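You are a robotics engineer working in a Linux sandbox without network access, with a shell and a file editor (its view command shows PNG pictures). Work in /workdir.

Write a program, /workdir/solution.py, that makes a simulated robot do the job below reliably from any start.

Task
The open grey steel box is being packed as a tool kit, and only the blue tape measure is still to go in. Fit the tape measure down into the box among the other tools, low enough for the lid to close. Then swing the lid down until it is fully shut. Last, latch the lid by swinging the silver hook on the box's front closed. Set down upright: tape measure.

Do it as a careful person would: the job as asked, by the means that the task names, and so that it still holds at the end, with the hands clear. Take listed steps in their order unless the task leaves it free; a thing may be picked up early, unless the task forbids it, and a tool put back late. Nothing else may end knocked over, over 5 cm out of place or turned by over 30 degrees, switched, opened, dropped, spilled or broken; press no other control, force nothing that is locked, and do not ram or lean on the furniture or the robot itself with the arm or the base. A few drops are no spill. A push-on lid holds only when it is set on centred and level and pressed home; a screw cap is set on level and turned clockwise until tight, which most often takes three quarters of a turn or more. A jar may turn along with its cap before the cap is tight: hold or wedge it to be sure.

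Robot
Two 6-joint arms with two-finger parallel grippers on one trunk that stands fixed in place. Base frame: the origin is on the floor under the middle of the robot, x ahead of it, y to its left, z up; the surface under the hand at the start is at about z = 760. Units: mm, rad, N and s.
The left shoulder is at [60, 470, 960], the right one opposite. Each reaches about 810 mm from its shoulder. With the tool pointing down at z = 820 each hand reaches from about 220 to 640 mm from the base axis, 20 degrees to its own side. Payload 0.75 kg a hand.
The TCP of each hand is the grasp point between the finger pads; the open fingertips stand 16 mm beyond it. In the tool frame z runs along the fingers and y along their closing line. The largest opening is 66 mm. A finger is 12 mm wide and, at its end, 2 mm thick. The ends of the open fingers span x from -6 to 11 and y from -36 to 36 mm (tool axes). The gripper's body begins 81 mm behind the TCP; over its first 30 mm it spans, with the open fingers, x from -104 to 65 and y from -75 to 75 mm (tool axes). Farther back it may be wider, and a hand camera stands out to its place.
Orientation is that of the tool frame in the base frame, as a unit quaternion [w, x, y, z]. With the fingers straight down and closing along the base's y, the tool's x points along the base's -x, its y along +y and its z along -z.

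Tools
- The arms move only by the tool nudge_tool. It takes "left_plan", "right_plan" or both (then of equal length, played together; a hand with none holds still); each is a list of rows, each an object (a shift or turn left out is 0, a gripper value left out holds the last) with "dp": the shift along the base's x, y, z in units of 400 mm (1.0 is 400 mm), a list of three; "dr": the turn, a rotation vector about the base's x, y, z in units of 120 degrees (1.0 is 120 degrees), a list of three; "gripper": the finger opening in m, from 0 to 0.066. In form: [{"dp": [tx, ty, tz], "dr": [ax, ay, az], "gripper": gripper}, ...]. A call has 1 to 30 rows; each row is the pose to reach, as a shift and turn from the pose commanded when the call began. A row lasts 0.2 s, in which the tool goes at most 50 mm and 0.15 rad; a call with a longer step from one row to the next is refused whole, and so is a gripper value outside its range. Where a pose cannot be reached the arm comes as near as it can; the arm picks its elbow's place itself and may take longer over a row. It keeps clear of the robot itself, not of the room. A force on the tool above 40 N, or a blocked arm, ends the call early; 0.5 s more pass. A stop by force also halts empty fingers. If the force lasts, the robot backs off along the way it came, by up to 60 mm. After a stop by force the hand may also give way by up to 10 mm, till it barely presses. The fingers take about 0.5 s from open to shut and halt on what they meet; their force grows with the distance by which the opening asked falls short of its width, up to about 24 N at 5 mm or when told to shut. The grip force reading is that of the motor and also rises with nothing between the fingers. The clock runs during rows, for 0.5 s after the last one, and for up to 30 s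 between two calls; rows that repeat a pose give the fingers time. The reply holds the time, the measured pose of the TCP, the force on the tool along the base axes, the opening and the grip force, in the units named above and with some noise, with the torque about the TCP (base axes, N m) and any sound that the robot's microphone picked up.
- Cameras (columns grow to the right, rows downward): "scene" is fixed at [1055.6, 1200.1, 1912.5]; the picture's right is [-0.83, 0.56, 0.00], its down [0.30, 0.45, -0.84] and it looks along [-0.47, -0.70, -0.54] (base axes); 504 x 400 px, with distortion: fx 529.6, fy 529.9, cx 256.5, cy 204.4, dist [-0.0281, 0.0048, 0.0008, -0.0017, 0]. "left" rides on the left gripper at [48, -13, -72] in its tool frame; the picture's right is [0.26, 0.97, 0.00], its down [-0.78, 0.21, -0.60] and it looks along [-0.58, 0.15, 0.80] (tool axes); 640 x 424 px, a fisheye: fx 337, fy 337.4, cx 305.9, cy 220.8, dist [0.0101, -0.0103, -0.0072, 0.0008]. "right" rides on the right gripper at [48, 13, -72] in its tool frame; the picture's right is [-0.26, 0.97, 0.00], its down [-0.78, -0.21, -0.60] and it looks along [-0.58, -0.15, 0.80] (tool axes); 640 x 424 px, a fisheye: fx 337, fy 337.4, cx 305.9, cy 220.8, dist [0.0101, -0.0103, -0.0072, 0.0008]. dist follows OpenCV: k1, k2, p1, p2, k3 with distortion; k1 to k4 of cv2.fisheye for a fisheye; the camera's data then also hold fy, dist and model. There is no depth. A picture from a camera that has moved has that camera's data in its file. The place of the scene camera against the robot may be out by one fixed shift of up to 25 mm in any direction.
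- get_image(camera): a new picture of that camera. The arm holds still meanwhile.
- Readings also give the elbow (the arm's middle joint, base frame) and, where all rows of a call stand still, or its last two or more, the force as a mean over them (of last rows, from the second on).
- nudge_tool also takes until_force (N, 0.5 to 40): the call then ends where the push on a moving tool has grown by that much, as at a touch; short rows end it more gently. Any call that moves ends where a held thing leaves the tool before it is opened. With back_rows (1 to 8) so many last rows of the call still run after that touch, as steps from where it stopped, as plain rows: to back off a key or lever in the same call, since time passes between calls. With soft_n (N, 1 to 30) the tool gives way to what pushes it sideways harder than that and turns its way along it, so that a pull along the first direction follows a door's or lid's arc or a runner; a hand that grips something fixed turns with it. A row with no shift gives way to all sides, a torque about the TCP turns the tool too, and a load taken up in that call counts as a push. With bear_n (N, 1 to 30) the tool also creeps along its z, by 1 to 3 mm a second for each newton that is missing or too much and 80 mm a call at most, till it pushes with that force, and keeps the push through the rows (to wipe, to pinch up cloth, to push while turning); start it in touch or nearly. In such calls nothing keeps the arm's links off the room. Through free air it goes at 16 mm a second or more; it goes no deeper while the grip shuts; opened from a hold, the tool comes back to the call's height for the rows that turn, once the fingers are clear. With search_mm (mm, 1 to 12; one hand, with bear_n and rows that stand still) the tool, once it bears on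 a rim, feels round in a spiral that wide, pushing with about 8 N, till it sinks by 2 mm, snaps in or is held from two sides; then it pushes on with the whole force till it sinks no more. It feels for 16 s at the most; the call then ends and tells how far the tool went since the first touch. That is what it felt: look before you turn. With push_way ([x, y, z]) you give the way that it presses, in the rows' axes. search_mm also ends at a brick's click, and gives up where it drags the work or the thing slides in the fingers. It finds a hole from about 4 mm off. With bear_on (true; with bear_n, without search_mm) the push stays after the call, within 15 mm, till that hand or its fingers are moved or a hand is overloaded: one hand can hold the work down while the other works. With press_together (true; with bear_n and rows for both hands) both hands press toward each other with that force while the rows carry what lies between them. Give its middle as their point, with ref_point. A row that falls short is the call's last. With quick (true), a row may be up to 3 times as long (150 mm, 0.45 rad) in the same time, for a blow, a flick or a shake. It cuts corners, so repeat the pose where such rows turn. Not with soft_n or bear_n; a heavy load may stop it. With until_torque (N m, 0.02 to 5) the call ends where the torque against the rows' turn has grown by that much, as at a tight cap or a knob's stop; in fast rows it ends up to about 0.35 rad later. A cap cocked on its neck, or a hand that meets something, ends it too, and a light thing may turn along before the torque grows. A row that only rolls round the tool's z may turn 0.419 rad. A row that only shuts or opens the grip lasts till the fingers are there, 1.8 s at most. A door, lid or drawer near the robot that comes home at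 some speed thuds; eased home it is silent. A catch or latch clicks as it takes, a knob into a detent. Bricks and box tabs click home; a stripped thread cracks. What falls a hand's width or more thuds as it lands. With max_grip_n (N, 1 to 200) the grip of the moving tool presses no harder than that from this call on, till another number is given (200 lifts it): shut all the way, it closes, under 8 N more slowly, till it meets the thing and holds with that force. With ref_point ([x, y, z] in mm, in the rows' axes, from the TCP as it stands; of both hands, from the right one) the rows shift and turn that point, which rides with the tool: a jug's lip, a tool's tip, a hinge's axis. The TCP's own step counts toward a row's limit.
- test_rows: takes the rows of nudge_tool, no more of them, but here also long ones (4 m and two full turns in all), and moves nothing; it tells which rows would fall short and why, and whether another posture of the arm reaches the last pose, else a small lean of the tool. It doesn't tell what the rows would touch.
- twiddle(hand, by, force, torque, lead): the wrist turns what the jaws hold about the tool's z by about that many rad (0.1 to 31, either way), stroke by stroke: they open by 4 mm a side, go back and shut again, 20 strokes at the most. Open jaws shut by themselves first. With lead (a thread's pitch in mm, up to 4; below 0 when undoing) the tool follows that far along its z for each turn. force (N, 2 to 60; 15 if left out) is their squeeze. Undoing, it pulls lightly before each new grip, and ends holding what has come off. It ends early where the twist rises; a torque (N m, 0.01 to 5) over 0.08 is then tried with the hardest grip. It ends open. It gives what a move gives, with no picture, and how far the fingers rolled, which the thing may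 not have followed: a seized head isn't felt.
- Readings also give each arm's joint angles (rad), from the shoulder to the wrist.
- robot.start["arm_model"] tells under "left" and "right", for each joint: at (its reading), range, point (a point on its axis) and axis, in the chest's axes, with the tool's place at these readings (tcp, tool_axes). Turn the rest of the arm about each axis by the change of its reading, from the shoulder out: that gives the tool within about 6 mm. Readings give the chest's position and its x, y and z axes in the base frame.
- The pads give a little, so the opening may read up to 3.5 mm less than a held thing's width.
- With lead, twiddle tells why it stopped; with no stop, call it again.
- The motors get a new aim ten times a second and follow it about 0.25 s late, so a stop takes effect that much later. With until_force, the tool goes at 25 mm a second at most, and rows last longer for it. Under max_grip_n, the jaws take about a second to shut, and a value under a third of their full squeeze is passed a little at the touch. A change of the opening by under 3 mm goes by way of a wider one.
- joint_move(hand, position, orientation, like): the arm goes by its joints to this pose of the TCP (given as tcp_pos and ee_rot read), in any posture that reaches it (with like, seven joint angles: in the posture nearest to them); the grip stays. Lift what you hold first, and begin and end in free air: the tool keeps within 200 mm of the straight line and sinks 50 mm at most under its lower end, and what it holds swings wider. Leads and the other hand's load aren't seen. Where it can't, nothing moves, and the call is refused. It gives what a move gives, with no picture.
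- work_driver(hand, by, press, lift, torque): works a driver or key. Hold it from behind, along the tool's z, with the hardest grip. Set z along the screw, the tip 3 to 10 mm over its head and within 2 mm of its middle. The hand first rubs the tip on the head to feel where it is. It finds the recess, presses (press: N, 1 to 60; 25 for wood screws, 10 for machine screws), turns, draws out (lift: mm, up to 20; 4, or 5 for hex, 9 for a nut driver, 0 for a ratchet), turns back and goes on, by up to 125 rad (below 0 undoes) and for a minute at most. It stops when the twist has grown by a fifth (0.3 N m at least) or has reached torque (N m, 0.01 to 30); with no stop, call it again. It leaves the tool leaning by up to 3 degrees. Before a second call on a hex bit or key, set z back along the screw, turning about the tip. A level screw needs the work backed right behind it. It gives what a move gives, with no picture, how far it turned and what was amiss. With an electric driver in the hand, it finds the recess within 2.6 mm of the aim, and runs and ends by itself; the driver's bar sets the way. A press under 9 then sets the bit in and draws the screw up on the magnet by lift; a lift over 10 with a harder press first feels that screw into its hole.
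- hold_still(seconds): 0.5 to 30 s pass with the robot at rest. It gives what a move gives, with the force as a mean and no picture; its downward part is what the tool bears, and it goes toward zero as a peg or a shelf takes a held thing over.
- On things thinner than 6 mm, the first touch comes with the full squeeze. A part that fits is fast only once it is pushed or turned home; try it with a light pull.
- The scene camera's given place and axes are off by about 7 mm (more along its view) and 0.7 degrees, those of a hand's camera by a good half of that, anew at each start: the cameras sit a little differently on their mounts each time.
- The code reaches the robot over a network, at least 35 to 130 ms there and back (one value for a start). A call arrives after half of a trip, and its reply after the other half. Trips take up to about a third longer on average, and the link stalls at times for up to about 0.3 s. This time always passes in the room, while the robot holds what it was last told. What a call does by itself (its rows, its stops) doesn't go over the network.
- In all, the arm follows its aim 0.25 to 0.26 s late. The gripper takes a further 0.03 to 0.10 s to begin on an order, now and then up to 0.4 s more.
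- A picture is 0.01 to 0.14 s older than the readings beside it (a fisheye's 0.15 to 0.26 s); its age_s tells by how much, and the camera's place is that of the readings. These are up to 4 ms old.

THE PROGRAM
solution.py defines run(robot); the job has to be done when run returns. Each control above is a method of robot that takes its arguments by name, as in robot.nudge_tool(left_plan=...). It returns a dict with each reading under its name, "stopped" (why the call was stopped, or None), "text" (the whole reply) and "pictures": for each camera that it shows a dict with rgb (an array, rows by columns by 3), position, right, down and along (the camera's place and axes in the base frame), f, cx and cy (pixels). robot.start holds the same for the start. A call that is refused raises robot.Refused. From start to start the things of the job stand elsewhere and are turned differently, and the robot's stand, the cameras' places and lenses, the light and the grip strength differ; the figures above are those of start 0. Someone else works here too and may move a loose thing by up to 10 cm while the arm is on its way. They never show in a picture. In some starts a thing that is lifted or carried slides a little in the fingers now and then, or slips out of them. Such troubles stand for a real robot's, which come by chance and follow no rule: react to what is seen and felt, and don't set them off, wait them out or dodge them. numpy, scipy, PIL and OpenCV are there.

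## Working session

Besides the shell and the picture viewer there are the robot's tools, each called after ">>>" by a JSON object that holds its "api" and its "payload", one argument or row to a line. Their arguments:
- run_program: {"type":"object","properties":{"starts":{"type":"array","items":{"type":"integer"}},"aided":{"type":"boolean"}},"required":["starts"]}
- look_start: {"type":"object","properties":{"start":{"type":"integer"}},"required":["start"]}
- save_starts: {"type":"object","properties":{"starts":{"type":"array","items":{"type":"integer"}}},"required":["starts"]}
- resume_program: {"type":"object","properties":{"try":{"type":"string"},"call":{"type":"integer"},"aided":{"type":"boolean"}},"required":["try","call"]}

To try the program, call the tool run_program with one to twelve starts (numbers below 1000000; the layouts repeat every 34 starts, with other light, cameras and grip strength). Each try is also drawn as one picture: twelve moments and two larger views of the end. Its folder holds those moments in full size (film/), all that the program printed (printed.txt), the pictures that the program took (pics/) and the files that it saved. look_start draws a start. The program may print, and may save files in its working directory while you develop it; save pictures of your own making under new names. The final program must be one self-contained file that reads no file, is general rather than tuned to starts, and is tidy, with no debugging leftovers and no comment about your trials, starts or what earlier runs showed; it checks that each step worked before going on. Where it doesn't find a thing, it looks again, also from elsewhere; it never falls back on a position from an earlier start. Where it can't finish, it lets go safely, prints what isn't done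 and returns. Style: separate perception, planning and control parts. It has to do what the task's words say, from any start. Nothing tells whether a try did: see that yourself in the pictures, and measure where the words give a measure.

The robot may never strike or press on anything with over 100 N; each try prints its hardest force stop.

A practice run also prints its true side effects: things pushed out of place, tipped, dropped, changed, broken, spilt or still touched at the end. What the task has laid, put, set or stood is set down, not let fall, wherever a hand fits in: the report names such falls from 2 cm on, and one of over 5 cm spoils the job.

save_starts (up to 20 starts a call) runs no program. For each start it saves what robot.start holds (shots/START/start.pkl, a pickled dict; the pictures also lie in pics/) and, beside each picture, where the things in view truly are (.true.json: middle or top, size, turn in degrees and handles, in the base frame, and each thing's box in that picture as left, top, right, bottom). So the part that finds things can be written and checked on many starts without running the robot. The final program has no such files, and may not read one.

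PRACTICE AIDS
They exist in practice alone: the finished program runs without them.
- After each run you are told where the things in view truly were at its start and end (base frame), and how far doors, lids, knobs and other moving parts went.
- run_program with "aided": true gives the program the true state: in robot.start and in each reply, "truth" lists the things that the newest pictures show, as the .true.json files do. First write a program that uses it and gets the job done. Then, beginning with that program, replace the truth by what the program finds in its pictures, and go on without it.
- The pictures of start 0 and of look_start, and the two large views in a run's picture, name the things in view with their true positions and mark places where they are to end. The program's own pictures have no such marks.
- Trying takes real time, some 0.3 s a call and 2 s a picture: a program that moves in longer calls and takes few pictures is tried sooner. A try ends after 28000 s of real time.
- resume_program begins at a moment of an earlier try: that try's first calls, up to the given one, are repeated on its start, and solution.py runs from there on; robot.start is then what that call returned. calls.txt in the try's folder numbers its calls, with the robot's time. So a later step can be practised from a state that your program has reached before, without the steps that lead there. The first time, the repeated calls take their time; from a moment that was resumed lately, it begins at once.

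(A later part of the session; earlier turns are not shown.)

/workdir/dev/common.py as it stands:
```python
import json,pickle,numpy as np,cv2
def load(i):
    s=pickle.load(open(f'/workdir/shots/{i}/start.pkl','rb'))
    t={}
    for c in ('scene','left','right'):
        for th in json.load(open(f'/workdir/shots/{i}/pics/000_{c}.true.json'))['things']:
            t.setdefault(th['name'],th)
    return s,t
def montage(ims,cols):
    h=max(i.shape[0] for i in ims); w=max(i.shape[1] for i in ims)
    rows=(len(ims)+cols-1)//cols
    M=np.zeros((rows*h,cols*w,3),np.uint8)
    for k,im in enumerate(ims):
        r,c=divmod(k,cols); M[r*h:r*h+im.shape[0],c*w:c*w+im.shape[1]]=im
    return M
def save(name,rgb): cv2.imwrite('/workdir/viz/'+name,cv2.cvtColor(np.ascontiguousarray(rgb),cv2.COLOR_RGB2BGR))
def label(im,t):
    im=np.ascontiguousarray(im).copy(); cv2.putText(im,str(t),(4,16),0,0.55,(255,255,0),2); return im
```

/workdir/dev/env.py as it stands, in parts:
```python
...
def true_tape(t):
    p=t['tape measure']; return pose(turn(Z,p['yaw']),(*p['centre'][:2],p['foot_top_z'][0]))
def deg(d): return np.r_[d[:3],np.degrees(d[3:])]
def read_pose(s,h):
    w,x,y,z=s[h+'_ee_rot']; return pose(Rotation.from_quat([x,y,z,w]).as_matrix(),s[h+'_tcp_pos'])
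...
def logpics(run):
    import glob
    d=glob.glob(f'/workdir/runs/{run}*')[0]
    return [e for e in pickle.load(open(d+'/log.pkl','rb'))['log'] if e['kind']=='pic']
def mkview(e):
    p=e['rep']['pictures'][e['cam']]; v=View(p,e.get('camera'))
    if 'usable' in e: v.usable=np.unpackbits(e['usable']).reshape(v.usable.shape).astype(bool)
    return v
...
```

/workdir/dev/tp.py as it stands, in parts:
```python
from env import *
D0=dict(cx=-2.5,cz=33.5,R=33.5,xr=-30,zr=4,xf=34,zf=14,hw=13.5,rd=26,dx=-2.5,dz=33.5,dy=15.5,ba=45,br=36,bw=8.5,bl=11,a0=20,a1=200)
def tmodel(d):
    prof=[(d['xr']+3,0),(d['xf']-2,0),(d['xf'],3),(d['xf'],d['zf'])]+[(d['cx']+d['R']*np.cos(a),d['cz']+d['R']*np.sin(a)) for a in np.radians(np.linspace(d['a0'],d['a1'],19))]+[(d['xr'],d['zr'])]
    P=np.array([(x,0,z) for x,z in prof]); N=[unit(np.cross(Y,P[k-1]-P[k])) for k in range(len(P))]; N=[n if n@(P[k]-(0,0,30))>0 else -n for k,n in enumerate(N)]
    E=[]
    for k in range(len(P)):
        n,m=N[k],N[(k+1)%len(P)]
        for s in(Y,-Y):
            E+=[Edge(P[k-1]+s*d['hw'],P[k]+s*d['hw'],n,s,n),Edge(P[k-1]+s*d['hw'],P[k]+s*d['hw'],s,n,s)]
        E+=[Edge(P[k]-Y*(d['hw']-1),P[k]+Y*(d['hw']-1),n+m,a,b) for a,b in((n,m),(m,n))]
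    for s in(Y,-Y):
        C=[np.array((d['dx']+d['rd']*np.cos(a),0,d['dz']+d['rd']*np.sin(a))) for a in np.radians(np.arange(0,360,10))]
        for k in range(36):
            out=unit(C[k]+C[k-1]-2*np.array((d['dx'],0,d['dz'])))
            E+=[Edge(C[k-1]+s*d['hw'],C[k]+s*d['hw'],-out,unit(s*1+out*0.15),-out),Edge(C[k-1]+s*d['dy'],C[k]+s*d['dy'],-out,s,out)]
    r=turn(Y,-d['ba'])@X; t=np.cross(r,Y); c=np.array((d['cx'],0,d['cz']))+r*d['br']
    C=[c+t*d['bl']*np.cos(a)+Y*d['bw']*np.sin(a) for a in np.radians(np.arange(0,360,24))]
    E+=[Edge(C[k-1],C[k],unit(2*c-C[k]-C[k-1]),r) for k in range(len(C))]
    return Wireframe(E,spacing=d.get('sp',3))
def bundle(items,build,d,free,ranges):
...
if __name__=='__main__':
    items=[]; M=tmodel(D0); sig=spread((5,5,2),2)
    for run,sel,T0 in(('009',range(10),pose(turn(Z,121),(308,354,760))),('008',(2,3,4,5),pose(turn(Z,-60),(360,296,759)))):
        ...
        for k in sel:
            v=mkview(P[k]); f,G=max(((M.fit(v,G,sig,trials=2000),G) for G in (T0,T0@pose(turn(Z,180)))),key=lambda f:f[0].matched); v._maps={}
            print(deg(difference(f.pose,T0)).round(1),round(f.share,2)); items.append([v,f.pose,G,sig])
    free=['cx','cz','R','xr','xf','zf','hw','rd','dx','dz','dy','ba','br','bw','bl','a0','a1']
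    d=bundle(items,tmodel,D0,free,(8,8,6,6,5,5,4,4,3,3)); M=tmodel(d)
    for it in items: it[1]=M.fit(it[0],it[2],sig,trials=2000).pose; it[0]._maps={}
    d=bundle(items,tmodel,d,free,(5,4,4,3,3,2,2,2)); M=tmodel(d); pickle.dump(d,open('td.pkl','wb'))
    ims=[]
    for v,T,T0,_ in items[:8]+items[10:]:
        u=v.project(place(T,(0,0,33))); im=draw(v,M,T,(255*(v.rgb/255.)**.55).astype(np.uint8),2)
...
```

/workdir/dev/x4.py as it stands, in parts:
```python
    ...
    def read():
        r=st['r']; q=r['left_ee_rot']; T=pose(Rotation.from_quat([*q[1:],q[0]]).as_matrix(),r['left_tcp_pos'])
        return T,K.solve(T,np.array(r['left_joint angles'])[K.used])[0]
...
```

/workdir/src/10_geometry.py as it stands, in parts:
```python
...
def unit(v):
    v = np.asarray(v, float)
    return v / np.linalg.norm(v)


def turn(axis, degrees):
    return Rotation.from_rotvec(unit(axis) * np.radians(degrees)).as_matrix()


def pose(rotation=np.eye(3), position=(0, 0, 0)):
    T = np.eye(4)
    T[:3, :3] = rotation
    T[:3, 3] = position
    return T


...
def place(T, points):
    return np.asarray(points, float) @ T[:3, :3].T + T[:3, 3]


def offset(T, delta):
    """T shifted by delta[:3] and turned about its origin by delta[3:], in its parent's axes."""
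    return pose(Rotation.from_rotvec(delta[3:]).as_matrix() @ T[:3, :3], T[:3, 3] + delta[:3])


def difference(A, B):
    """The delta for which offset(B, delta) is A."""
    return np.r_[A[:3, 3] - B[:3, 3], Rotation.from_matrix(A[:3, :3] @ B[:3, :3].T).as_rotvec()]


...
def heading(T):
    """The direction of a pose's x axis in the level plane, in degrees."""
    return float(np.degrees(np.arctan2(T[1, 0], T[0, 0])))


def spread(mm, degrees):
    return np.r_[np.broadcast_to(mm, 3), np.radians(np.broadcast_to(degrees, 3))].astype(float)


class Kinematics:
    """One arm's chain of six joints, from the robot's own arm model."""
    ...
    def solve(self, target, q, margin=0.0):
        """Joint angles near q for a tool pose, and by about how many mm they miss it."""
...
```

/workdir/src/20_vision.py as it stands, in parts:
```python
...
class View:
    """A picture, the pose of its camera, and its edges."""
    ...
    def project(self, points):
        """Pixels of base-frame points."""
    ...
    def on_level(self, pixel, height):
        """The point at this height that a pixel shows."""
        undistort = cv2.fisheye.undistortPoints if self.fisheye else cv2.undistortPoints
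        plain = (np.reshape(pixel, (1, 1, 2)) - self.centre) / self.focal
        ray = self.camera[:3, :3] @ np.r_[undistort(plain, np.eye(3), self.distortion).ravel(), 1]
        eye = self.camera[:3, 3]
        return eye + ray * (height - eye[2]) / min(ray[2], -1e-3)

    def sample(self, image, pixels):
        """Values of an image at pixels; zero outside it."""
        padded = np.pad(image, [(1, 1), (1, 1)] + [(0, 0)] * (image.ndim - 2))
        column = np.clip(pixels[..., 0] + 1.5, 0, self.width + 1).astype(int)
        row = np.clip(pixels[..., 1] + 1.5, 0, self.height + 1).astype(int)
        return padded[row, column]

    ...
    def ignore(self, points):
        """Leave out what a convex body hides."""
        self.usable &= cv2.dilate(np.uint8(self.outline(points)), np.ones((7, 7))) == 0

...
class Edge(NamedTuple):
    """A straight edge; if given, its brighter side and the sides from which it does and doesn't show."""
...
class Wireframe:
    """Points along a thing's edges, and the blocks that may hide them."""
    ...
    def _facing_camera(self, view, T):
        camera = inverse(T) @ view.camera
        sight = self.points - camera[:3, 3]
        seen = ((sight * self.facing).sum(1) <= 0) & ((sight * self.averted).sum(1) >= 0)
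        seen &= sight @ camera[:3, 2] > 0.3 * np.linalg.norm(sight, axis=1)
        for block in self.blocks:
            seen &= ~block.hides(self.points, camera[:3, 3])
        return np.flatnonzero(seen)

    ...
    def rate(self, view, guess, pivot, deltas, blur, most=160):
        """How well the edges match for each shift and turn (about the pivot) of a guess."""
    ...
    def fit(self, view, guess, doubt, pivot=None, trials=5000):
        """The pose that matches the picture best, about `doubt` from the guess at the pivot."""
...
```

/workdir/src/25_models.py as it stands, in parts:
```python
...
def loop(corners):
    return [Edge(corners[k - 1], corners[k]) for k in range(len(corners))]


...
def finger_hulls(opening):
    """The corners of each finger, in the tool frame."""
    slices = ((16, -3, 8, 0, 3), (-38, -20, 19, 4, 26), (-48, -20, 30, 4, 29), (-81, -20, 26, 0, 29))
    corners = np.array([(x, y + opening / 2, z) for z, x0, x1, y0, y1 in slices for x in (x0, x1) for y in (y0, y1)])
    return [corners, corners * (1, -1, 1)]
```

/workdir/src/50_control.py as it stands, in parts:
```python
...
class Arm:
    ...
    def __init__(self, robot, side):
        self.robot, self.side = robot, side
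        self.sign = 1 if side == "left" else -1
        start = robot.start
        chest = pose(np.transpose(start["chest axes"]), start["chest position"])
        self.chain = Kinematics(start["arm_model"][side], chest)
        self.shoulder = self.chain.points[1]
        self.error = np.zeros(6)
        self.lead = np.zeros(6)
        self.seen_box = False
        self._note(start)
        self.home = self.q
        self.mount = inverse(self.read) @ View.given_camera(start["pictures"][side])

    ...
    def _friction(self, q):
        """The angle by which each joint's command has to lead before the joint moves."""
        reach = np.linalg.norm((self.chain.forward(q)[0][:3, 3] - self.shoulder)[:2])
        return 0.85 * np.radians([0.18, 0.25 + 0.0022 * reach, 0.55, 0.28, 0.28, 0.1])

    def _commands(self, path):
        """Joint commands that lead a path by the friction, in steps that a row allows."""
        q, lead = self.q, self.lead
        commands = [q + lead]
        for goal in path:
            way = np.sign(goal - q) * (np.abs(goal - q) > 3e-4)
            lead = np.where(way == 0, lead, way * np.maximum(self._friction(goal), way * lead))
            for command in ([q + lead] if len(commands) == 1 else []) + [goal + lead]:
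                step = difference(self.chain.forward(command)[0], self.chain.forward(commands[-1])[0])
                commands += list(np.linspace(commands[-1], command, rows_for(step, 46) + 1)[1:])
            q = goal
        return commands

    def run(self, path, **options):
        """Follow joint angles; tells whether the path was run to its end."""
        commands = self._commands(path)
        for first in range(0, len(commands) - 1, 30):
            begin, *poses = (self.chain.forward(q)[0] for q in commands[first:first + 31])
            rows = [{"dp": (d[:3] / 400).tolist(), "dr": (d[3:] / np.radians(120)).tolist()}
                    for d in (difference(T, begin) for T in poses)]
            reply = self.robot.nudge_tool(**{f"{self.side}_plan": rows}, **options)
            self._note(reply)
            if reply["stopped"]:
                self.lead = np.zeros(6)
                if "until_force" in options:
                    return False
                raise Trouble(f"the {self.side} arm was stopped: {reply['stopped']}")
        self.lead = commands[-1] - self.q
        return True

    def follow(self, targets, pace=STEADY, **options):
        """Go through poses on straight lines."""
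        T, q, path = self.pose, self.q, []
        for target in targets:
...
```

View /workdir/viz/a.png

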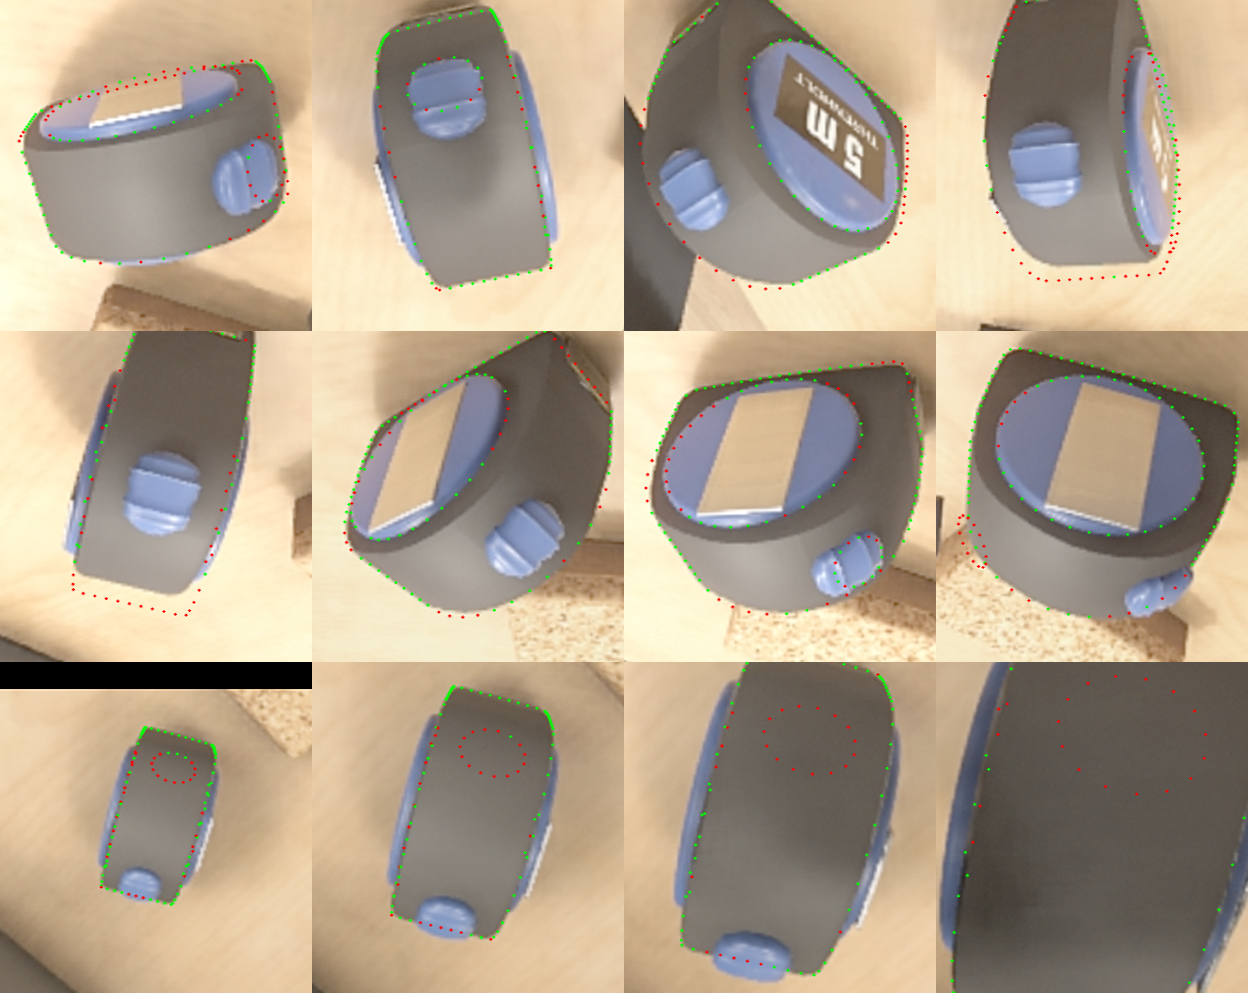

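```bash
cd /workdir; python3 - <<'E'
p='/workdir/src/20_vision.py'; s=open(p).read()
s=s.replace('''        sight = self.points - camera[:3, 3]
''','''        sight = self.points - camera[:3, 3]
        sight /= np.linalg.norm(sight, axis=1)[:, None]
''')
s=s.replace('''        seen &= sight @ camera[:3, 2] > 0.3 * np.linalg.norm(sight, axis=1)
''','''        seen &= (sight @ camera[:3, 2] > 0.3) & (np.abs((sight * self.tangents).sum(1)) < 0.96)
''')
open(p,'w').write(s)
p='/workdir/dev/tp.py'; s=open(p).read()
s=s.replace("for G in (T0,T0@pose(turn(Z,180)))","for G in (T0,)").replace("sig=spread((5,5,2),2)","sig=spread((8,8,2),2)")
s=s.replace("D0=dict(cx=-2.5,cz=33.5,R=33.5,xr=-30,zr=4,xf=34,zf=14,hw=13.5,rd=26,dx=-2.5,dz=33.5,dy=15.5,ba=45,br=36,bw=8.5,bl=11,a0=20,a1=200)","D0=dict(cx=-2,cz=33,R=33,xr=-27,zr=3,xf=35,zf=14,hw=14.5,rd=26,dx=-2,dz=33.5,dy=17,ba=50,br=36,bw=8.5,bl=11,a0=15,a1=200)")
s=s.replace("E+=[Edge(C[k-1]+s*d['hw'],C[k]+s*d['hw'],-out,unit(s*1+out*0.15),-out),Edge(C[k-1]+s*d['dy'],C[k]+s*d['dy'],-out,s,out)]","E+=[Edge(C[k-1]+s*d['hw'],C[k]+s*d['hw'],-out,unit(s*1+out*0.15),-out),Edge(C[k-1]+s*d['dy'],C[k]+s*d['dy'],0*out,s,out),Edge(C[k-1]+s*d['dy'],C[k]+s*d['dy'],0*out,out+s*1.5,s)]")
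open(p,'w').write(s)
E
cd dev; python3 tp.py
```

```text
[-1.1  9.3  1.1  0.7  0.  -1. ] 0.36
[ 1.3  9.7 -0.1  0.5  0.5 -0.8] 0.47
[-8.   9.  -1.1 -0.6  0.9 -0.3] 0.46
[-10.4   6.2  -0.8  -0.9   0.6  -1.1] 0.36
[-11.7   4.7  -0.3  -0.2  -0.9  -0.3] 0.44
[-6.2  3.7 -0.6  0.2 -0.  -0.4] 0.39
[ 6.9  0.7  0.6  0.3 -0.2 -0.4] 0.42
[12.5  0.5  1.6 -0.2  0.5  0.3] 0.34
[13.2 10.5  1.4 -0.5  1.  -0.3] 0.35
[13.   1.4 -0.4  0.3 -0.4 -0.9] 0.34
[ 0.6 -3.1  0.2 -0.1  0.1  0.2] 0.41
[-2.8  2.1  0.3  0.  -0.3 -0.2] 0.39
[-2.   0.7  0.5  0.1 -0.3 -0.3] 0.25
[-2.   1.4  1.7  0.2 -0.  -0.2] 0.29
0.594 {'cx': (1.6, 1.3), 'cz': (29.4, 0.5), 'R': (35.8, 0.3), 'xr': (-32.6, 1.3), 'xf': (37.2, 1.3), 'zf': (16.5, 2.3), 'hw': (15.1, 0.1), 'rd': (26.6, 0.2), 'dx': (-0.1, 1.3), 'dz': (33.1, 0.4), 'dy': (18.1, 0.1), 'ba': (55.4, 0.6), 'br': (39.7, 0.3), 'bw': (8.2, 0.2), 'bl': (9.7, 0.2), 'a0': (29.1, 2.0), 'a1': (189.0, 2.1)}
0.624 {'cx': (2.7, 1.3), 'cz': (29.9, 0.6), 'R': (36.0, 0.4), 'xr': (-32.9, 1.3), 'xf': (37.5, 1.3), 'zf': (26.2, 1.6), 'hw': (15.0, 0.1), 'rd': (26.5, 0.2), 'dx': (0.4, 1.3), 'dz': (33.8, 0.4), 'dy': (18.3, 0.1), 'ba': (56.0, 0.7), 'br': (39.4, 0.4), 'bw': (8.3, 0.2), 'bl': (9.6, 0.2), 'a0': (37.0, 1.9), 'a1': (186.8, 3.0)}
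[ 2.3  8.  -2.   2.7  0.  -2.4]
[ 2.8  7.9 -1.1  2.4  0.5 -2.7]
[-8.4  3.4 -4.   0.3  1.7 -3.1]
[-9.6  0.2 -3.  -2.9  0.9 -3.2]
[-8.  -2.9 -3.3 -1.6 -1.4 -1.6]
[-2.  -0.1 -2.6  0.8  0.2 -0.2]
[10.1 -0.2  0.3  2.1 -1.1 -2.1]
[14.2 -1.   3.6  1.3 -1.1 -2.8]
[-1.4  2.1  1.   0.9  0.1 -0.2]
[-2.2  2.9  0.9  0.  -0.5 -0.2]
[-1.5  1.6  2.6 -0.5 -1.  -0. ]
[-0.8  1.1  2.5 -0.7 -1.3 -0.1]
```

View /workdir/viz/a.png

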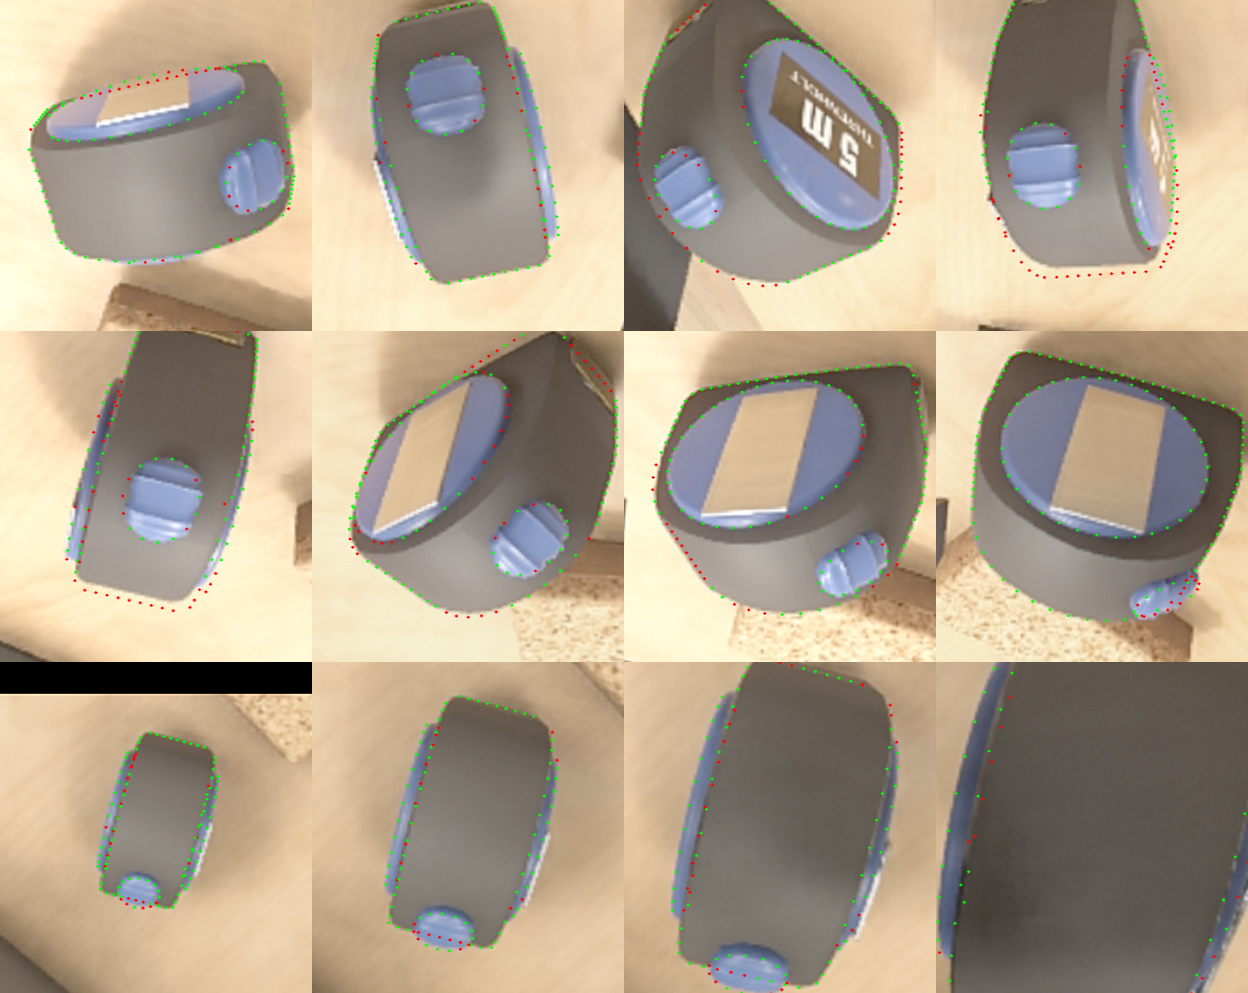

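```bash
cd /workdir/dev; python3 - <<'E'
p='tp.py'; s=open(p).read()
s=s.replace("D0=dict(cx=-2,cz=33,R=33,xr=-27,zr=3,xf=35,zf=14,hw=14.5,rd=26,dx=-2,dz=33.5,dy=17,ba=50,br=36,bw=8.5,bl=11,a0=15,a1=200)","D0=dict(cx=0,cz=33.5,r0=36,r40=35,r80=33,r120=32.5,r160=32.5,r200=34,xr=-32,zr=3,xf=37,zf=20,hw=15,rd=26.4,dx=0,dz=33.5,dy=18,ba=49,br=38,bw=8.3,bl=9.7)")
s=s.replace("[(d['cx']+d['R']*np.cos(a),d['cz']+d['R']*np.sin(a)) for a in np.radians(np.linspace(d['a0'],d['a1'],19))]","[(r*np.cos(np.radians(a)),33.5+r*np.sin(np.radians(a))) for a in range(0,201,10) for r in [np.interp(a,range(0,201,40),[d['r%d'%k] for k in range(0,201,40)])]]")
s=s.replace("free=['cx','cz','R','xr','xf','zf','hw','rd','dx','dz','dy','ba','br','bw','bl','a0','a1']","free=['r0','r40','r80','r120','r160','r200','xr','xf','hw','rd','dz','dy','ba','br','bw','bl']")
s=s.replace("    ims=[]\n","    for it in items: it[1]=M.fit(it[0],it[2],sig,trials=2000).pose; it[0]._maps={}\n    d=bundle(items,tmodel,d,free,(4,3,3,2,2,2)); M=tmodel(d)\n    ims=[]\n")
open(p,'w').write(s)
E
python3 tp.py | tail -15
```

```text
0.64 {'r0': (35.2, 0.3), 'r40': (35.7, 0.3), 'r80': (32.1, 0.5), 'r120': (31.2, 0.4), 'r160': (32.2, 0.3), 'r200': (36.0, 0.3), 'xr': (-33.9, 0.4), 'xf': (37.0, 0.3), 'hw': (15.0, 0.1), 'rd': (26.4, 0.2), 'dz': (33.6, 0.3), 'dy': (18.4, 0.1), 'ba': (49.7, 0.6), 'br': (36.9, 0.3), 'bw': (8.2, 0.2), 'bl': (9.8, 0.2)}
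0.623 {'r0': (35.4, 0.4), 'r40': (35.5, 0.4), 'r80': (31.9, 0.5), 'r120': (31.2, 0.4), 'r160': (31.9, 0.4), 'r200': (36.4, 0.4), 'xr': (-34.2, 0.4), 'xf': (36.9, 0.4), 'hw': (15.1, 0.1), 'rd': (26.4, 0.2), 'dz': (33.6, 0.4), 'dy': (18.5, 0.1), 'ba': (49.8, 0.7), 'br': (37.0, 0.4), 'bw': (8.3, 0.2), 'bl': (9.7, 0.2)}
0.61 {'r0': (35.6, 0.4), 'r40': (35.5, 0.4), 'r80': (31.9, 0.6), 'r120': (31.0, 0.5), 'r160': (31.7, 0.4), 'r200': (36.5, 0.4), 'xr': (-34.3, 0.4), 'xf': (37.1, 0.4), 'hw': (15.2, 0.1), 'rd': (26.4, 0.2), 'dz': (33.6, 0.4), 'dy': (18.5, 0.1), 'ba': (49.3, 0.7), 'br': (37.0, 0.4), 'bw': (8.4, 0.2), 'bl': (9.7, 0.2)}
[ 2.4  8.2 -1.1  2.1 -0.6 -2.2]
[ 3.6  6.1 -1.5  0.5 -0.6 -2.5]
[-7.8  3.9 -2.7 -0.5  1.4 -2.5]
[-10.1   0.2  -4.5  -1.7   1.1  -3.3]
[-6.3 -3.8 -1.1  0.1 -1.2 -0.5]
[-2.2  0.2 -2.3  1.   0.5  0.5]
[10.   0.3  0.3  2.1 -0.8 -1.8]
[14.1  0.1  3.2  1.9 -0.1 -2.4]
[-0.9  1.4  0.6 -0.  -0.5 -0.2]
[-1.7  1.9  0.7 -0.8 -0.8 -0.3]
[-1.4  1.3  2.1  0.1 -0.5 -0.1]
[-1.   2.2  2.5  1.4 -0.4  0.2]
```

```bash
cd /workdir; df -h . | tail -1; cat >> src/25_models.py <<'E'


# The tape measure's frame stands in the middle of its foot, x toward the button's end.
TAPE_HUB = np.array([-1.4, 0, 33.5])
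BUTTON_WAY = turn(Y, -49.5) @ X


def tape_profile():
    """The corners of the case's outline, and the outward normal of the side that ends at each."""
    angles = np.arange(0, 201, 10)
    radii = np.interp(angles, range(0, 201, 40), (35.5, 35.4, 32, 31.1, 31.8, 36.4))
    corners = np.array([(-35.6, 0, 3), (-32.6, 0, 0), (33.6, 0, 0), (35.6, 0, 3), (35.6, 0, 20)]
                       + [TAPE_HUB + turn(Y, -angle) @ X * radius for angle, radius in zip(angles, radii)])
    return corners, np.array([unit(np.cross(Y, b - a)) for a, b in zip(np.roll(corners, 1, 0), corners)])


def tape_model():
    """The outline of the case as seen from any side, the blue discs on its sides and the blue button."""
    corners, normals = tape_profile()
    edges = []
    for k, (corner, normal) in enumerate(zip(corners, normals)):
        after = normals[(k + 1) % len(corners)]
        edges += [Edge(corner - 14 * Y, corner + 14 * Y, normal + after, *sides)
                  for sides in ((normal, after), (after, normal))]
        for side in (Y, -Y):
            ends = corners[k - 1] + 15 * side, corner + 15 * side
            edges += [Edge(*ends, normal, side, normal), Edge(*ends, (0, 0, 0), normal, side)]
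    spokes = np.array([turn(Y, angle) @ X for angle in range(0, 360, 10)])
    for before, out in zip(np.roll(spokes, 1, 0), spokes):
        for side in (Y, -Y):
            root, face = (TAPE_HUB + 26.4 * np.array([before, out]) + depth * side for depth in (15, 18.4))
            edges += [Edge(*root, -out, side + 0.15 * out, -out), Edge(*face, facing=side, averted=out),
                      Edge(*face, facing=out + 1.5 * side, averted=side)]
    button = loop([TAPE_HUB + 37 * BUTTON_WAY + turn(BUTTON_WAY, angle) @ Y * 9 for angle in range(0, 360, 24)])
    return Wireframe(edges + [edge._replace(facing=BUTTON_WAY) for edge in button], spacing=3)


def tape_paint():
    """Points with their normals on the tape measure's dark parts and on its blue parts."""
    dark = [(corner + y * Y, normal) for corner, normal in zip(*tape_profile()) for y in (-11, 0, 11)
            if unit(corner - TAPE_HUB) @ BUTTON_WAY < 0.88]
    blue = [(TAPE_HUB + 37 * BUTTON_WAY + turn(BUTTON_WAY, angle) @ Y * 4, BUTTON_WAY + 0.5 * Z)
            for angle in range(0, 360, 40)]
    blue += [(TAPE_HUB + turn(Y, angle) @ X * 23 + 18 * side, side)
             for angle in range(0, 360, 30) for side in (Y, -Y)]
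    return np.array(dark), np.array(blue)
E
cat > src/30_perception.py <<'E'


# ----------------------------------------------------------------------------
# Perception, things
# ----------------------------------------------------------------------------

TAPE = tape_model()
TAPE_PAINT = tape_paint()


def soft_step(value, width):
    return 1 / (1 + np.exp(-np.clip(value / width, -20, 20)))


def tape_colours(view):
    """How dark and how blue each pixel is, from 0 to 1."""
    red, green, blue = view.log.transpose(2, 0, 1)
    blueness = soft_step(blue - (red + green) / 2 - 0.17, 0.04) * soft_step(0.3 - (green - red), 0.04)
    darkness = soft_step(np.log(135) - view.log.mean(2), 0.1) * (1 - blueness)
    return darkness, blueness


def colour_match(view, colours, T, shifts=np.zeros((1, 3))):
    """For each shift of a tape measure's pose: the share of its dark and of its blue parts that look so."""
    shares = []
    for image, paint in zip(colours, TAPE_PAINT):
        points = place(T, paint[:, 0])
        weight = np.maximum(paint[:, 1] @ T[:3, :3].T @ unit(view.camera[:3, 3] - T[:3, 3]) - 0.1, 0)
        pixels = view.project(points + shifts[:, None])
        weight = weight * view.sample(view.usable, pixels)
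        shares.append((view.sample(image, pixels) * weight).sum(1) / (weight.sum(1) + 0.5))
    return shares


def blue_spots(view, colours, table):
    """Places on the table with a small blue patch beside something dark, the likeliest first."""
    darkness, blueness = colours
    mask = cv2.morphologyEx(np.uint8((blueness > 0.5) & view.usable), cv2.MORPH_OPEN, np.ones((2, 2)))
    _, _, stats, centres = cv2.connectedComponentsWithStats(mask)
    spots = []
    for (*_, area), (column, row) in zip(stats[1:], centres[1:]):
        spot = view.on_level((column, row), table + 45)
        scale = view.focal[0] / np.linalg.norm(spot - view.camera[:3, 3])
        if 25 < area / scale ** 2 < 2600 and scale > 0.4 and 150 < spot[0] < 700:
            around = cv2.getRectSubPix(darkness * view.usable, (int(60 * scale),) * 2, (column, row))
            spots.append((around.mean() * min(area / scale ** 2, 150), spot))
    chosen = []
    for _, spot in sorted(spots, key=lambda entry: -entry[0]):
        if all(np.linalg.norm(spot - other) > 25 for other in chosen):
            chosen.append(spot)
    return chosen[:6]


def fit_tape(view, colours, guess, doubt):
    """A tape measure near a guess, and how sure it is, from 0 to 1."""
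    fit = TAPE.fit(view, guess, doubt, place(guess, TAPE_HUB), trials=1000)
    dark, blue = colour_match(view, colours, fit.pose)
    return fit.pose, fit.share * min(1, fit.matched / 25) * dark[0] * blue[0] ** 0.5


def find_tape(view, table):
    """The pose of the tape measure standing at this height, or None."""
    colours = tape_colours(view)
    steps = np.arange(-36, 37, 4)
    grid = np.array([(x, y, 0, 0, 0, 0) for x in steps for y in steps], float)
    guesses = []
    for spot in blue_spots(view, colours, table):
        for yaw in range(0, 360, 15):
            guess = pose(turn(Z, yaw), (*spot[:2], table))
            dark, blue = colour_match(view, colours, guess, grid[:, :3])
            merit = dark * blue * (10 + np.maximum(TAPE.rate(view, guess, spot, grid, 2, most=80), 0))
            guesses.append((merit.max(), offset(guess, grid[merit.argmax()])))
    guesses.sort(key=lambda entry: -entry[0])
    fits = [fit_tape(view, colours, guess, spread((4, 4, 2), (1, 1, 7))) for _, guess in guesses[:4]]
    found, sureness = max(fits, key=lambda fit: fit[1], default=(None, 0))
    return found, sureness
E
cd dev; cat > t10.py <<'E'
from env import *
for run,T0 in(('008',pose(turn(Z,-60),(360,296,759))),('009',pose(turn(Z,121),(308,354,760)))):
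  for k,e in enumerate(logpics(run)):
    v=mkview(e); t0=time.time(); T,s=find_tape(v,760 if k<12 else 765)
    print(run,k,None if T is None else (T[:3,3].round(),round(heading(T))),round(s,2),round(time.time()-t0,1))
for i in range(34):
    s,t=load(i)
    for h in('left','right'):
        v=View(s['pictures'][h])
        for hull in finger_hulls(66): v.ignore(place(read_pose(s,h),hull))
        T,sc=find_tape(v,760); u=v.project(np.array(t['tape measure']['centre']))
        vis=bool(v.sample(v.usable,u))
        if vis or sc>0.05: print(i,h,u.round(),vis,None if T is None else deg(difference(T,true_tape(t)))[[0,1,5]].round(),round(sc,2))
E
python3 t10.py
```

```text
/dev/vda        252G  1.6G   80G   2% /Traceback (most recent call last):
  File "/workdir/dev/t10.py", line 4, in <module>
    v=mkview(e); t0=time.time(); T,s=find_tape(v,760 if k<12 else 765)
                                     ~~~~~~~~~^^^^^^^^^^^^^^^^^^^^^^^^
  File "/workdir/src/30_perception.py", line 67, in find_tape
    for spot in blue_spots(view, colours, table):
                ~~~~~~~~~~^^^^^^^^^^^^^^^^^^^^^^
  File "/workdir/src/30_perception.py", line 45, in blue_spots
    around = cv2.getRectSubPix(darkness * view.usable, (int(60 * scale),) * 2, (column, row))
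cv2.error: OpenCV(4.12.0) /io/opencv/modules/imgproc/src/samplers.cpp:420: error: (-210:Unsupported format or combination of formats) Unsupported combination of input and output formats in function 'getRectSubPix'
```

```bash
cd /workdir; sed -i 's/cv2.getRectSubPix(darkness \* view.usable,/cv2.getRectSubPix(np.float32(darkness * view.usable),/' src/30_perception.py; cd dev; python3 t10.py
```

```text
008 0 (array([505., 163., 759.]), -27) 0.16 2.5
008 1 (array([358., 298., 760.]), -60) 0.57 2.1
008 2 (array([359., 296., 760.]), -60) 0.65 3.2
008 3 (array([358., 297., 760.]), -60) 0.56 3.3
008 4 (array([359., 296., 761.]), -60) 0.53 2.8
008 5 (array([359., 297., 762.]), -60) 0.53 2.6
008 6 (array([359., 297., 762.]), -60) 0.52 2.3
008 7 (array([471., 129., 759.]), 164) 0.07 2.4
008 8 (array([339.,   5., 760.]), -75) 0.1 2.6
008 9 (array([318.,  70., 760.]), -77) 0.09 2.6
008 10 (array([325., 113., 761.]), -88) 0.23 2.4
008 11 (array([325., 113., 760.]), -88) 0.23 2.3
008 12 (array([327., 124., 766.]), -90) 0.43 2.6
008 13 (array([326., 124., 766.]), -90) 0.54 2.6
008 14 (array([324., 124., 765.]), -90) 0.51 3.1
009 0 (array([309., 362., 759.]), 119) 0.26 2.3
009 1 (array([310., 361., 759.]), 118) 0.47 2.4
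009 2 (array([301., 361., 758.]), 117) 0.25 2.9
009 3 (array([296., 365., 760.]), 108) 0.26 2.1
009 4 (array([296., 357., 759.]), 120) 0.18 3.0
009 5 (array([304., 355., 759.]), 121) 0.28 2.8
009 6 (array([317., 355., 760.]), 120) 0.23 2.3
009 7 (array([322., 355., 762.]), 117) 0.39 2.7
009 8 (array([325., 361., 760.]), 117) 0.26 2.6
009 9 (array([318., 363., 761.]), 119) 0.32 2.1
0 left [145.  55.] True [  2. -34.   2.] 0.47
1 left [98. 74.] True [-4.  1. -2.] 0.48
1 right [652.  70.] False [ 332. -591.    1.] 0.14
3 left [241.   4.] True [ 1. -4.  4.] 0.38
5 left [75. -6.] False [  -2.  -19. -112.] 0.23
5 right [635.   8.] True None 0
6 left [110.  92.] True [-35.   5.  -6.] 0.37
7 left [232.  28.] True [22. -3.  5.] 0.36
8 left [214.  -8.] False [-2. 17. -8.] 0.14
9 left [279.   8.] True [ 1.  1. -0.] 0.42
10 left [179.  54.] True [9. 6. 3.] 0.64
11 left [134. -16.] False [16. -9.  2.] 0.49
12 left [168.  63.] True [ -5. -10.   0.] 0.57
14 left [79. 35.] True [-22.  25.  -4.] 0.38
15 left [120.  54.] True [-18. -24.  -1.] 0.38
16 left [217.   7.] True [-13.  -9.  -2.] 0.48
17 left [151.  83.] True [-1.  2. -1.] 0.49
18 left [168.  11.] True [  6. -15.   2.] 0.43
19 left [215.  33.] True [-11.  25.   1.] 0.37
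20 left [164.  69.] True [-29. -25.  -6.] 0.44
21 left [130.  41.] True [19. 24.  0.] 0.45
22 left [83. 23.] True [-2. -2. -0.] 0.4
23 left [197. 106.] True [  5. -36.   0.] 0.46
24 left [91. 20.] True [17. 10.  7.] 0.44
25 left [93. 88.] True [-16.  22.  -0.] 0.38
25 right [648.  80.] False [ 304. -580. -138.] 0.09
26 left [108. 141.] False [202. 575.  37.] 0.11
28 left [248.  20.] True [ -1. -23.  -0.] 0.3
29 left [ 98. -15.] False [  6. -18.   9.] 0.53
30 left [149.   4.] True [-2. 15. -8.] 0.16
31 left [89.  9.] True [-0. 30. -2.] 0.54
32 left [173.  -3.] False [20. 14.  2.] 0.38
33 left [84. -9.] False [ 12. -13. 110.] 0.19
33 right [639.   7.] True None 0
```

```bash
cd /workdir/dev; cat > t11.py <<'E'
from env import *
import glob
d=pickle.load(open(glob.glob('/workdir/runs/%s*'%sys.argv[1])[0]+'/log.pkl','rb')); s=d['start']; h=sys.argv[2] if len(sys.argv)>2 else 'left'
K=Kinematics(s['arm_model'][h],pose(position=s['chest position'])); C=read_pose(s,h); qc=q=K.solve(C,np.array(s[h+'_joint angles'])[K.used])[0]
for e in d['log']:
    if e['kind']!='move' or h+'_plan' not in e['kw']: continue
    rows=e['kw'][h+'_plan']; r=rows[-1]; dd=np.r_[np.array(r.get('dp',[0]*3))*400,np.array(r.get('dr',[0]*3))*np.radians(120)]
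    C=offset(C,dd); T=read_pose(e['rep'],h); q1=K.solve(T,np.array(e['rep'][h+'_joint angles'])[K.used])[0]; qc1=K.solve(C,q1)[0]
    print(e['n'],len(rows),'dcmd',np.degrees(qc1-qc).round(1),'dq',np.degrees(q1-q).round(1),'u',np.degrees(qc1-q1).round(2),'F',e['rep'][h+'_contact_force'],'STOP' if e['rep']['stopped'] else ''); q=q1; qc=qc1
E
python3 t11.py 008 | cut -c1-175 | sed 's/  */ /g'; python3 -c "
import pickle
d=pickle.load(open('/workdir/runs/008_start12/log.pkl','rb')); print(d['log'][18]['rep']['text'])"
```

```text
1 14 dcmd [ 53.4 29.2 0.2 -0. -28.9 -36.9] dq [ 53. 28.5 0.5 0.5 -28.8 -36.9] u [ 0.44 0.66 -0.32 -0.54 -0.11 0.03] F [0.0, 0.3, 5.4] 
3 10 dcmd [-43.9 -29.1 11.7 -0.3 17.1 -43.7] dq [-43.6 -27.3 10.9 -0. 17.1 -43.8] u [ 0.09 -1.11 0.4 -0.79 -0.11 0.05] F [13.1, -2.5, 6.3] 
5 6 dcmd [ 20.4 19.9 2.9 1.5 -21.4 50.7] dq [ 20. 17.9 3.4 1.1 -21.2 50.2] u [ 0.44 0.91 -0.02 -0.44 -0.32 0.63] F [2.2, -1.3, 6.2] 
7 5 dcmd [ 0.5 5.8 9.3 -1.1 -15.2 0.7] dq [ 0.5 5.9 9.5 -0.9 -15.2 0.7] u [ 0.43 0.85 -0.19 -0.66 -0.31 0.6 ] F [2.6, -0.5, 7.6] 
9 3 dcmd [ 0.1 4.8 3.6 -0.4 -8.5 0. ] dq [ 0.1 4.8 3.4 -0.4 -8.3 -0.3] u [ 0.41 0.85 -0.05 -0.69 -0.5 0.91] F [2.7, -2.3, 6.9] 
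10 2 dcmd [-0.6 -0. -0.9 -0. -0.2 0.3] dq [-0.5 0.2 0. -0. -0.5 0.1] u [ 0.29 0.61 -0.99 -0.72 -0.21 1.16] F [-11.5, 5.8, 3.1] 
11 2 dcmd [ 0.4 -1.7 -0.5 -0. 0.7 0.3] dq [ 0.4 -0.1 -0.4 -0.3 0.2 0.9] u [ 0.29 -1.02 -1.09 -0.47 0.37 0.49] F [-2.4, 1.6, -10.1] 
12 2 dcmd [ 0. -0.2 -0.1 1. 0.1 -1.2] dq [ 0.1 0.1 -0.2 0.6 0.2 -1. ] u [ 0.15 -1.27 -0.94 -0.08 0.33 0.28] F [-1.0, 1.6, -10.3] 
14 7 dcmd [-0.4 7.9 3.8 -0.4 -8.8 0.3] dq [-0.4 6. 3.1 -0.1 -8.5 0.3] u [ 0.07 0.64 -0.27 -0.44 0.01 0.3 ] F [3.3, -1.8, 6.8] 
15 2 dcmd [ 0.3 -1.7 -0.9 -0.2 0.5 0. ] dq [ 0.1 0. -0.3 -0. 0.4 -0.1] u [ 0.27 -1.1 -0.95 -0.65 0.13 0.45] F [-3.0, 2.4, -9.3] 
16 2 dcmd [ 0.1 -0.2 -0.5 -0.2 -0.5 0.2] dq [ 0.1 -0. -0.2 -0.2 -0.5 -0.2] u [ 0.28 -1.31 -1.23 -0.68 0.12 0.8 ] F [-0.6, -0.2, -7.6] 
17 2 dcmd [ 0. -0.2 -0.3 -0. 0.5 0.3] dq [-0.1 -0.1 -0.3 0.2 -0.1 -0.2] u [ 0.36 -1.43 -1.25 -0.89 0.7 1.32] F [-1.2, 1.4, -10.2] 
19 2 dcmd [ 0. 0. -0. -0. 0. 0.] dq [ 0.1 -0.1 -0.1 -0.3 0.2 0.8] u [ 0.29 -1.37 -1.15 -0.55 0.54 0.51] F [1.7, -0.2, -2.9] 
21 8 dcmd [ 0. -15.8 -12.1 0.6 28.2 -1.2] dq [ 0.1 -15.7 -12.1 0.5 28.3 -1. ] u [ 0.22 -1.45 -1.12 -0.5 0.46 0.33] F [0.3, -0.5, -12.3] 
23 9 dcmd [ 22. 18.8 -21.8 -0.3 5.1 -8.1] dq [ 21.8 17.2 -21.7 -0.3 5.3 -7.6] u [ 0.39 0.23 -1.22 -0.53 0.33 -0.09] F [-11.8, 16.2, -8.1] 
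24 2 dcmd [ 0.1 -2.1 -0. -0. -0.8 0.6] dq [ 0.2 0.1 -0.2 0. -0.6 0.2] u [ 0.36 -1.9 -1.03 -0.57 0.04 0.35] F [1.5, 0.3, -7.5] 
25 2 dcmd [-0.6 -0.9 1.8 -0.1 0.5 0.4] dq [-0.3 -0.6 1. -0.2 -0. 0.4] u [ 0.07 -2.23 -0.21 -0.44 0.52 0.39] F [12.0, -17.0, -3.1] 
26 2 dcmd [ 0.3 -0.3 -0.9 1. 0.4 0. ] dq [ 0.2 -0.2 -0.1 0.9 0.4 0.3] u [ 0.21 -2.35 -1.04 -0.24 0.48 0.14] F [0.2, -0.3, -12.3] 
28 2 dcmd [ 0.2 3.7 1.8 -0.8 -1.7 -1.1] dq [ 0.1 1.4 0.6 -0.5 -1. -1. ] u [ 0.29 -0.03 0.08 -0.6 -0.32 0.02] F [2.3, -1.8, 4.5] 
29 3 dcmd [ 0.1 -2.1 -0.9 -0.4 -0. 0.7] dq [ 0. 0. 0.1 -0.1 -0.3 0.2] u [ 0.33 -2.09 -0.94 -0.82 0. 0.5 ] F [0.6, -0.2, -9.5] 
30 3 dcmd [ 0. -1.1 -0.6 -0.2 0.5 0.5] dq [ 0.1 -0.7 -0.5 -0.4 0.1 0.7] u [ 0.27 -2.46 -0.99 -0.67 0.34 0.29] F [0.6, 0.4, -12.8] 
31 6 dcmd [ -0.1 7.5 8. 1.3 -11.3 -1.3] dq [ 0.1 4.6 7.5 1.1 -11. -0.9] u [ 0.16 0.42 -0.43 -0.38 0.04 -0.09] F [2.6, -1.7, 5.4] 
32 3 dcmd [-0.5 -2.1 -0.9 -0.9 0.5 0.7] dq [-0.5 0.1 -0.4 -0.3 0.3 -0.2] u [ 0.17 -1.72 -0.96 -0.97 0.26 0.74] F [-3.8, 3.9, -10.6] 
33 3 dcmd [ 0.4 -0.8 -0.5 -0.6 0.1 0.8] dq [ 0.3 -0.2 -0.4 -1.1 0.1 1.1] u [ 0.26 -2.32 -1.09 -0.49 0.26 0.52] F [0.5, 0.3, -12.2] 
34 2 dcmd [ 0.1 -0.6 -0.1 1.5 0. -1.5] dq [ 0.1 -0.5 -0.2 1.4 0.1 -1.2] u [ 0.26 -2.44 -1.02 -0.46 0.21 0.2 ] F [0.3, -0.4, -12.5] 
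36 8 dcmd [-0.1 7.9 4.9 -0.6 -8.5 0.6] dq [ 0. 5. 4.2 -0.2 -8.4 -0.1] u [ 0.17 0.47 -0.35 -0.93 0.08 0.9 ] F [-0.2, -0.6, 7.2] 
37 3 dcmd [-0.5 -2.1 -0.9 -0.5 0.5 0.7] dq [-0.4 0.1 -0.1 -0.6 -0. 0.9] u [ 0.07 -1.65 -1.19 -0.86 0.58 0.72] F [-2.0, 1.1, -8.8] 
38 3 dcmd [ 0.3 -0.7 -0.8 1.4 0.4 -1.7] dq [ 0.2 -0.1 -0.7 0.9 0.6 -1. ] u [ 0.22 -2.28 -1.26 -0.34 0.46 0.02] F [0.2, -0.6, -13.1] 
39 2 dcmd [ 0.1 -0.6 -0.1 -0.8 -0.9 0.8] dq [ 0.1 -0.6 -0.2 -0.3 -0.7 -0. ] u [ 0.21 -2.32 -1.16 -0.84 0.26 0.84] F [2.1, -4.0, -9.8] 
41 9 dcmd [-0. 6.5 2.9 -0.8 -4.3 1. ] dq [ 0. -0.2 0.3 -0.3 -0.3 0.3] u [ 0.18 4.35 1.46 -1.33 -3.73 1.59] F [-4.7, 5.8, -3.4] STOP
43 2 dcmd [-0. -0. 0. -0. -0. 0.] dq [ 0. 0. -0. -0. 0. 0.] u [ 0.17 4.35 1.48 -1.32 -3.76 1.58] F [-4.0, 5.7, -1.6] 
45 9 dcmd [ -0.2 -10.1 -5. -0.6 14.6 0.7] dq [-0.1 -6.8 -7.4 -0.7 15.1 0.7] u [ 0.05 1.09 3.9 -1.23 -4.25 1.58] F [-1.4, 0.7, -10.0] 
46 2 dcmd [ 0. -0. 0. 0. -0. 0.] dq [-0.1 -0. -0.3 0. 0.5 -0. ] u [ 0.15 1.12 4.22 -1.24 -4.72 1.61] F [-1.7, 1.0, -9.1] 
48 3 dcmd [ -1.4 -11.1 3.4 0.6 8.1 -2. ] dq [ -1.2 -10. 1. 0.5 8. -1.1] u [-0.03 0.02 6.63 -1.12 -4.63 0.72] F [10.2, -13.8, 2.2] 
time_s: 28.9
left_tcp_pos: [360.5, 295.6, 812.5]
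left_ee_rot: [-0.002, 0.494, 0.869, -0.002]
left_contact_force: [1.7, -0.2, -2.9]
left_mean force: [0.21, 0.27, -6.43]
left_torque: [0.24, 0.27, -0.07]
left_grip_width: 31.7
left_grip_force: 33.2
left_joint angles: [0.524, 0.288, 0.0, 2.096, 0.005, 0.761, -0.513]
left_elbow: [183.5, 398.3, 1229.7]
right_tcp_pos: [300.4, -470.4, 1158.4]
right_ee_rot: [-0.004, 0.003, 1.0, 0.001]
right_contact_force: [-0.4, -0.2, -0.4]
right_mean force: [-0.09, 0.48, -0.16]
right_torque: [0.0, -0.04, -0.07]
right_grip_width: 65.9
right_grip_force: 0.1
right_joint angles: [-0.003, -0.335, 0.0, 1.583, 0.002, 1.902, 0.002]
right_elbow: [16.3, -469.2, 1263.0]
left joints allow a turn about the tool's z of: [2.443, -3.491]
chest position: [0.1, -0.2, 960.0]
chest axes: [[1.0, 0.0, 0.0], [0.0, 1.0, 0.0], [0.0, 0.0, 1.0]]
```

```bash
cd /workdir; python3 - <<'E'
p='/workdir/src/50_control.py'; s=open(p).read()
s=s.replace('''        self.lead = np.zeros(6)
        self.seen_box''','''        self.lead = np.zeros(6)
        self.sag = np.zeros(6)
        self.seen_box''')
s=s.replace("return 0.85 * np.radians([0.18, 0.25 + 0.0022 * reach, 0.55, 0.28, 0.28, 0.1])","return np.radians([0.16, 0.25 + 0.0022 * reach, 0.52, 0.28, 0.28, 0.15])")
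s=s.replace('''            lead = np.where(way == 0, lead, way * np.maximum(self._friction(goal), way * lead))
''','''            lead = lead + way * np.maximum(0.8 * self._friction(goal) - way * (lead - self.sag), 0)
''')
s=s.replace('''        commands = self._commands(path)
        for first''','''        before, commands = self.q, self._commands(path)
        for first''')
s=s.replace('''        self.lead = commands[-1] - self.q
        return True''','''        self.lead = commands[-1] - self.q
        friction, way = self._friction(self.q), np.sign(self.q - before)
        slid = (np.abs(self.q - before) > 0.004) & (way * (path[-1] - [before, *path][-2]) > 0)
        self.sag = np.where(slid, self.lead - way * friction,
                            np.clip(self.sag, self.lead - friction, self.lead + friction))
        return True''')
open(p,'w').write(s)
E
cd dev; cat > t12.py <<'E'
from env import *
L=pickle.load(open('/workdir/runs/005_start0/log.pkl','rb'))['log']
st={}; ims=[]; j=-1
B=[((-22,-75,-115),(22,75,-81)),((26,-40,-125),(72,40,-58)),((-104,-30,-150),(-22,30,-100)),((-32,-32,-230),(32,32,-115))]
for e in L:
    if e['kind']=='move': last=e['rep']; continue
    j+=1
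    if j not in(7,8,9,13): continue
    v=View(e['rep']['pictures'][e['cam']]); T=read_pose(last,'left'); im=(255*(v.rgb/255.)**.55).astype(np.uint8)
    for (lo,hi),c in zip(B,((255,0,0),(0,255,0),(0,128,255),(255,255,0))):
        C=np.array([(x,y,z) for x in(lo[0],hi[0]) for y in(lo[1],hi[1]) for z in(lo[2],hi[2])])
        for a in range(8):
            for b in(1,2,4):
                if not a&b: cv2.polylines(im,[np.int32(v.project(place(T,np.linspace(C[a],C[a|b],8))))],False,c,1)
    ims.append(im)
save('a.png',montage(ims,2))
E
python3 t12.py
```

```text
(no output)
```

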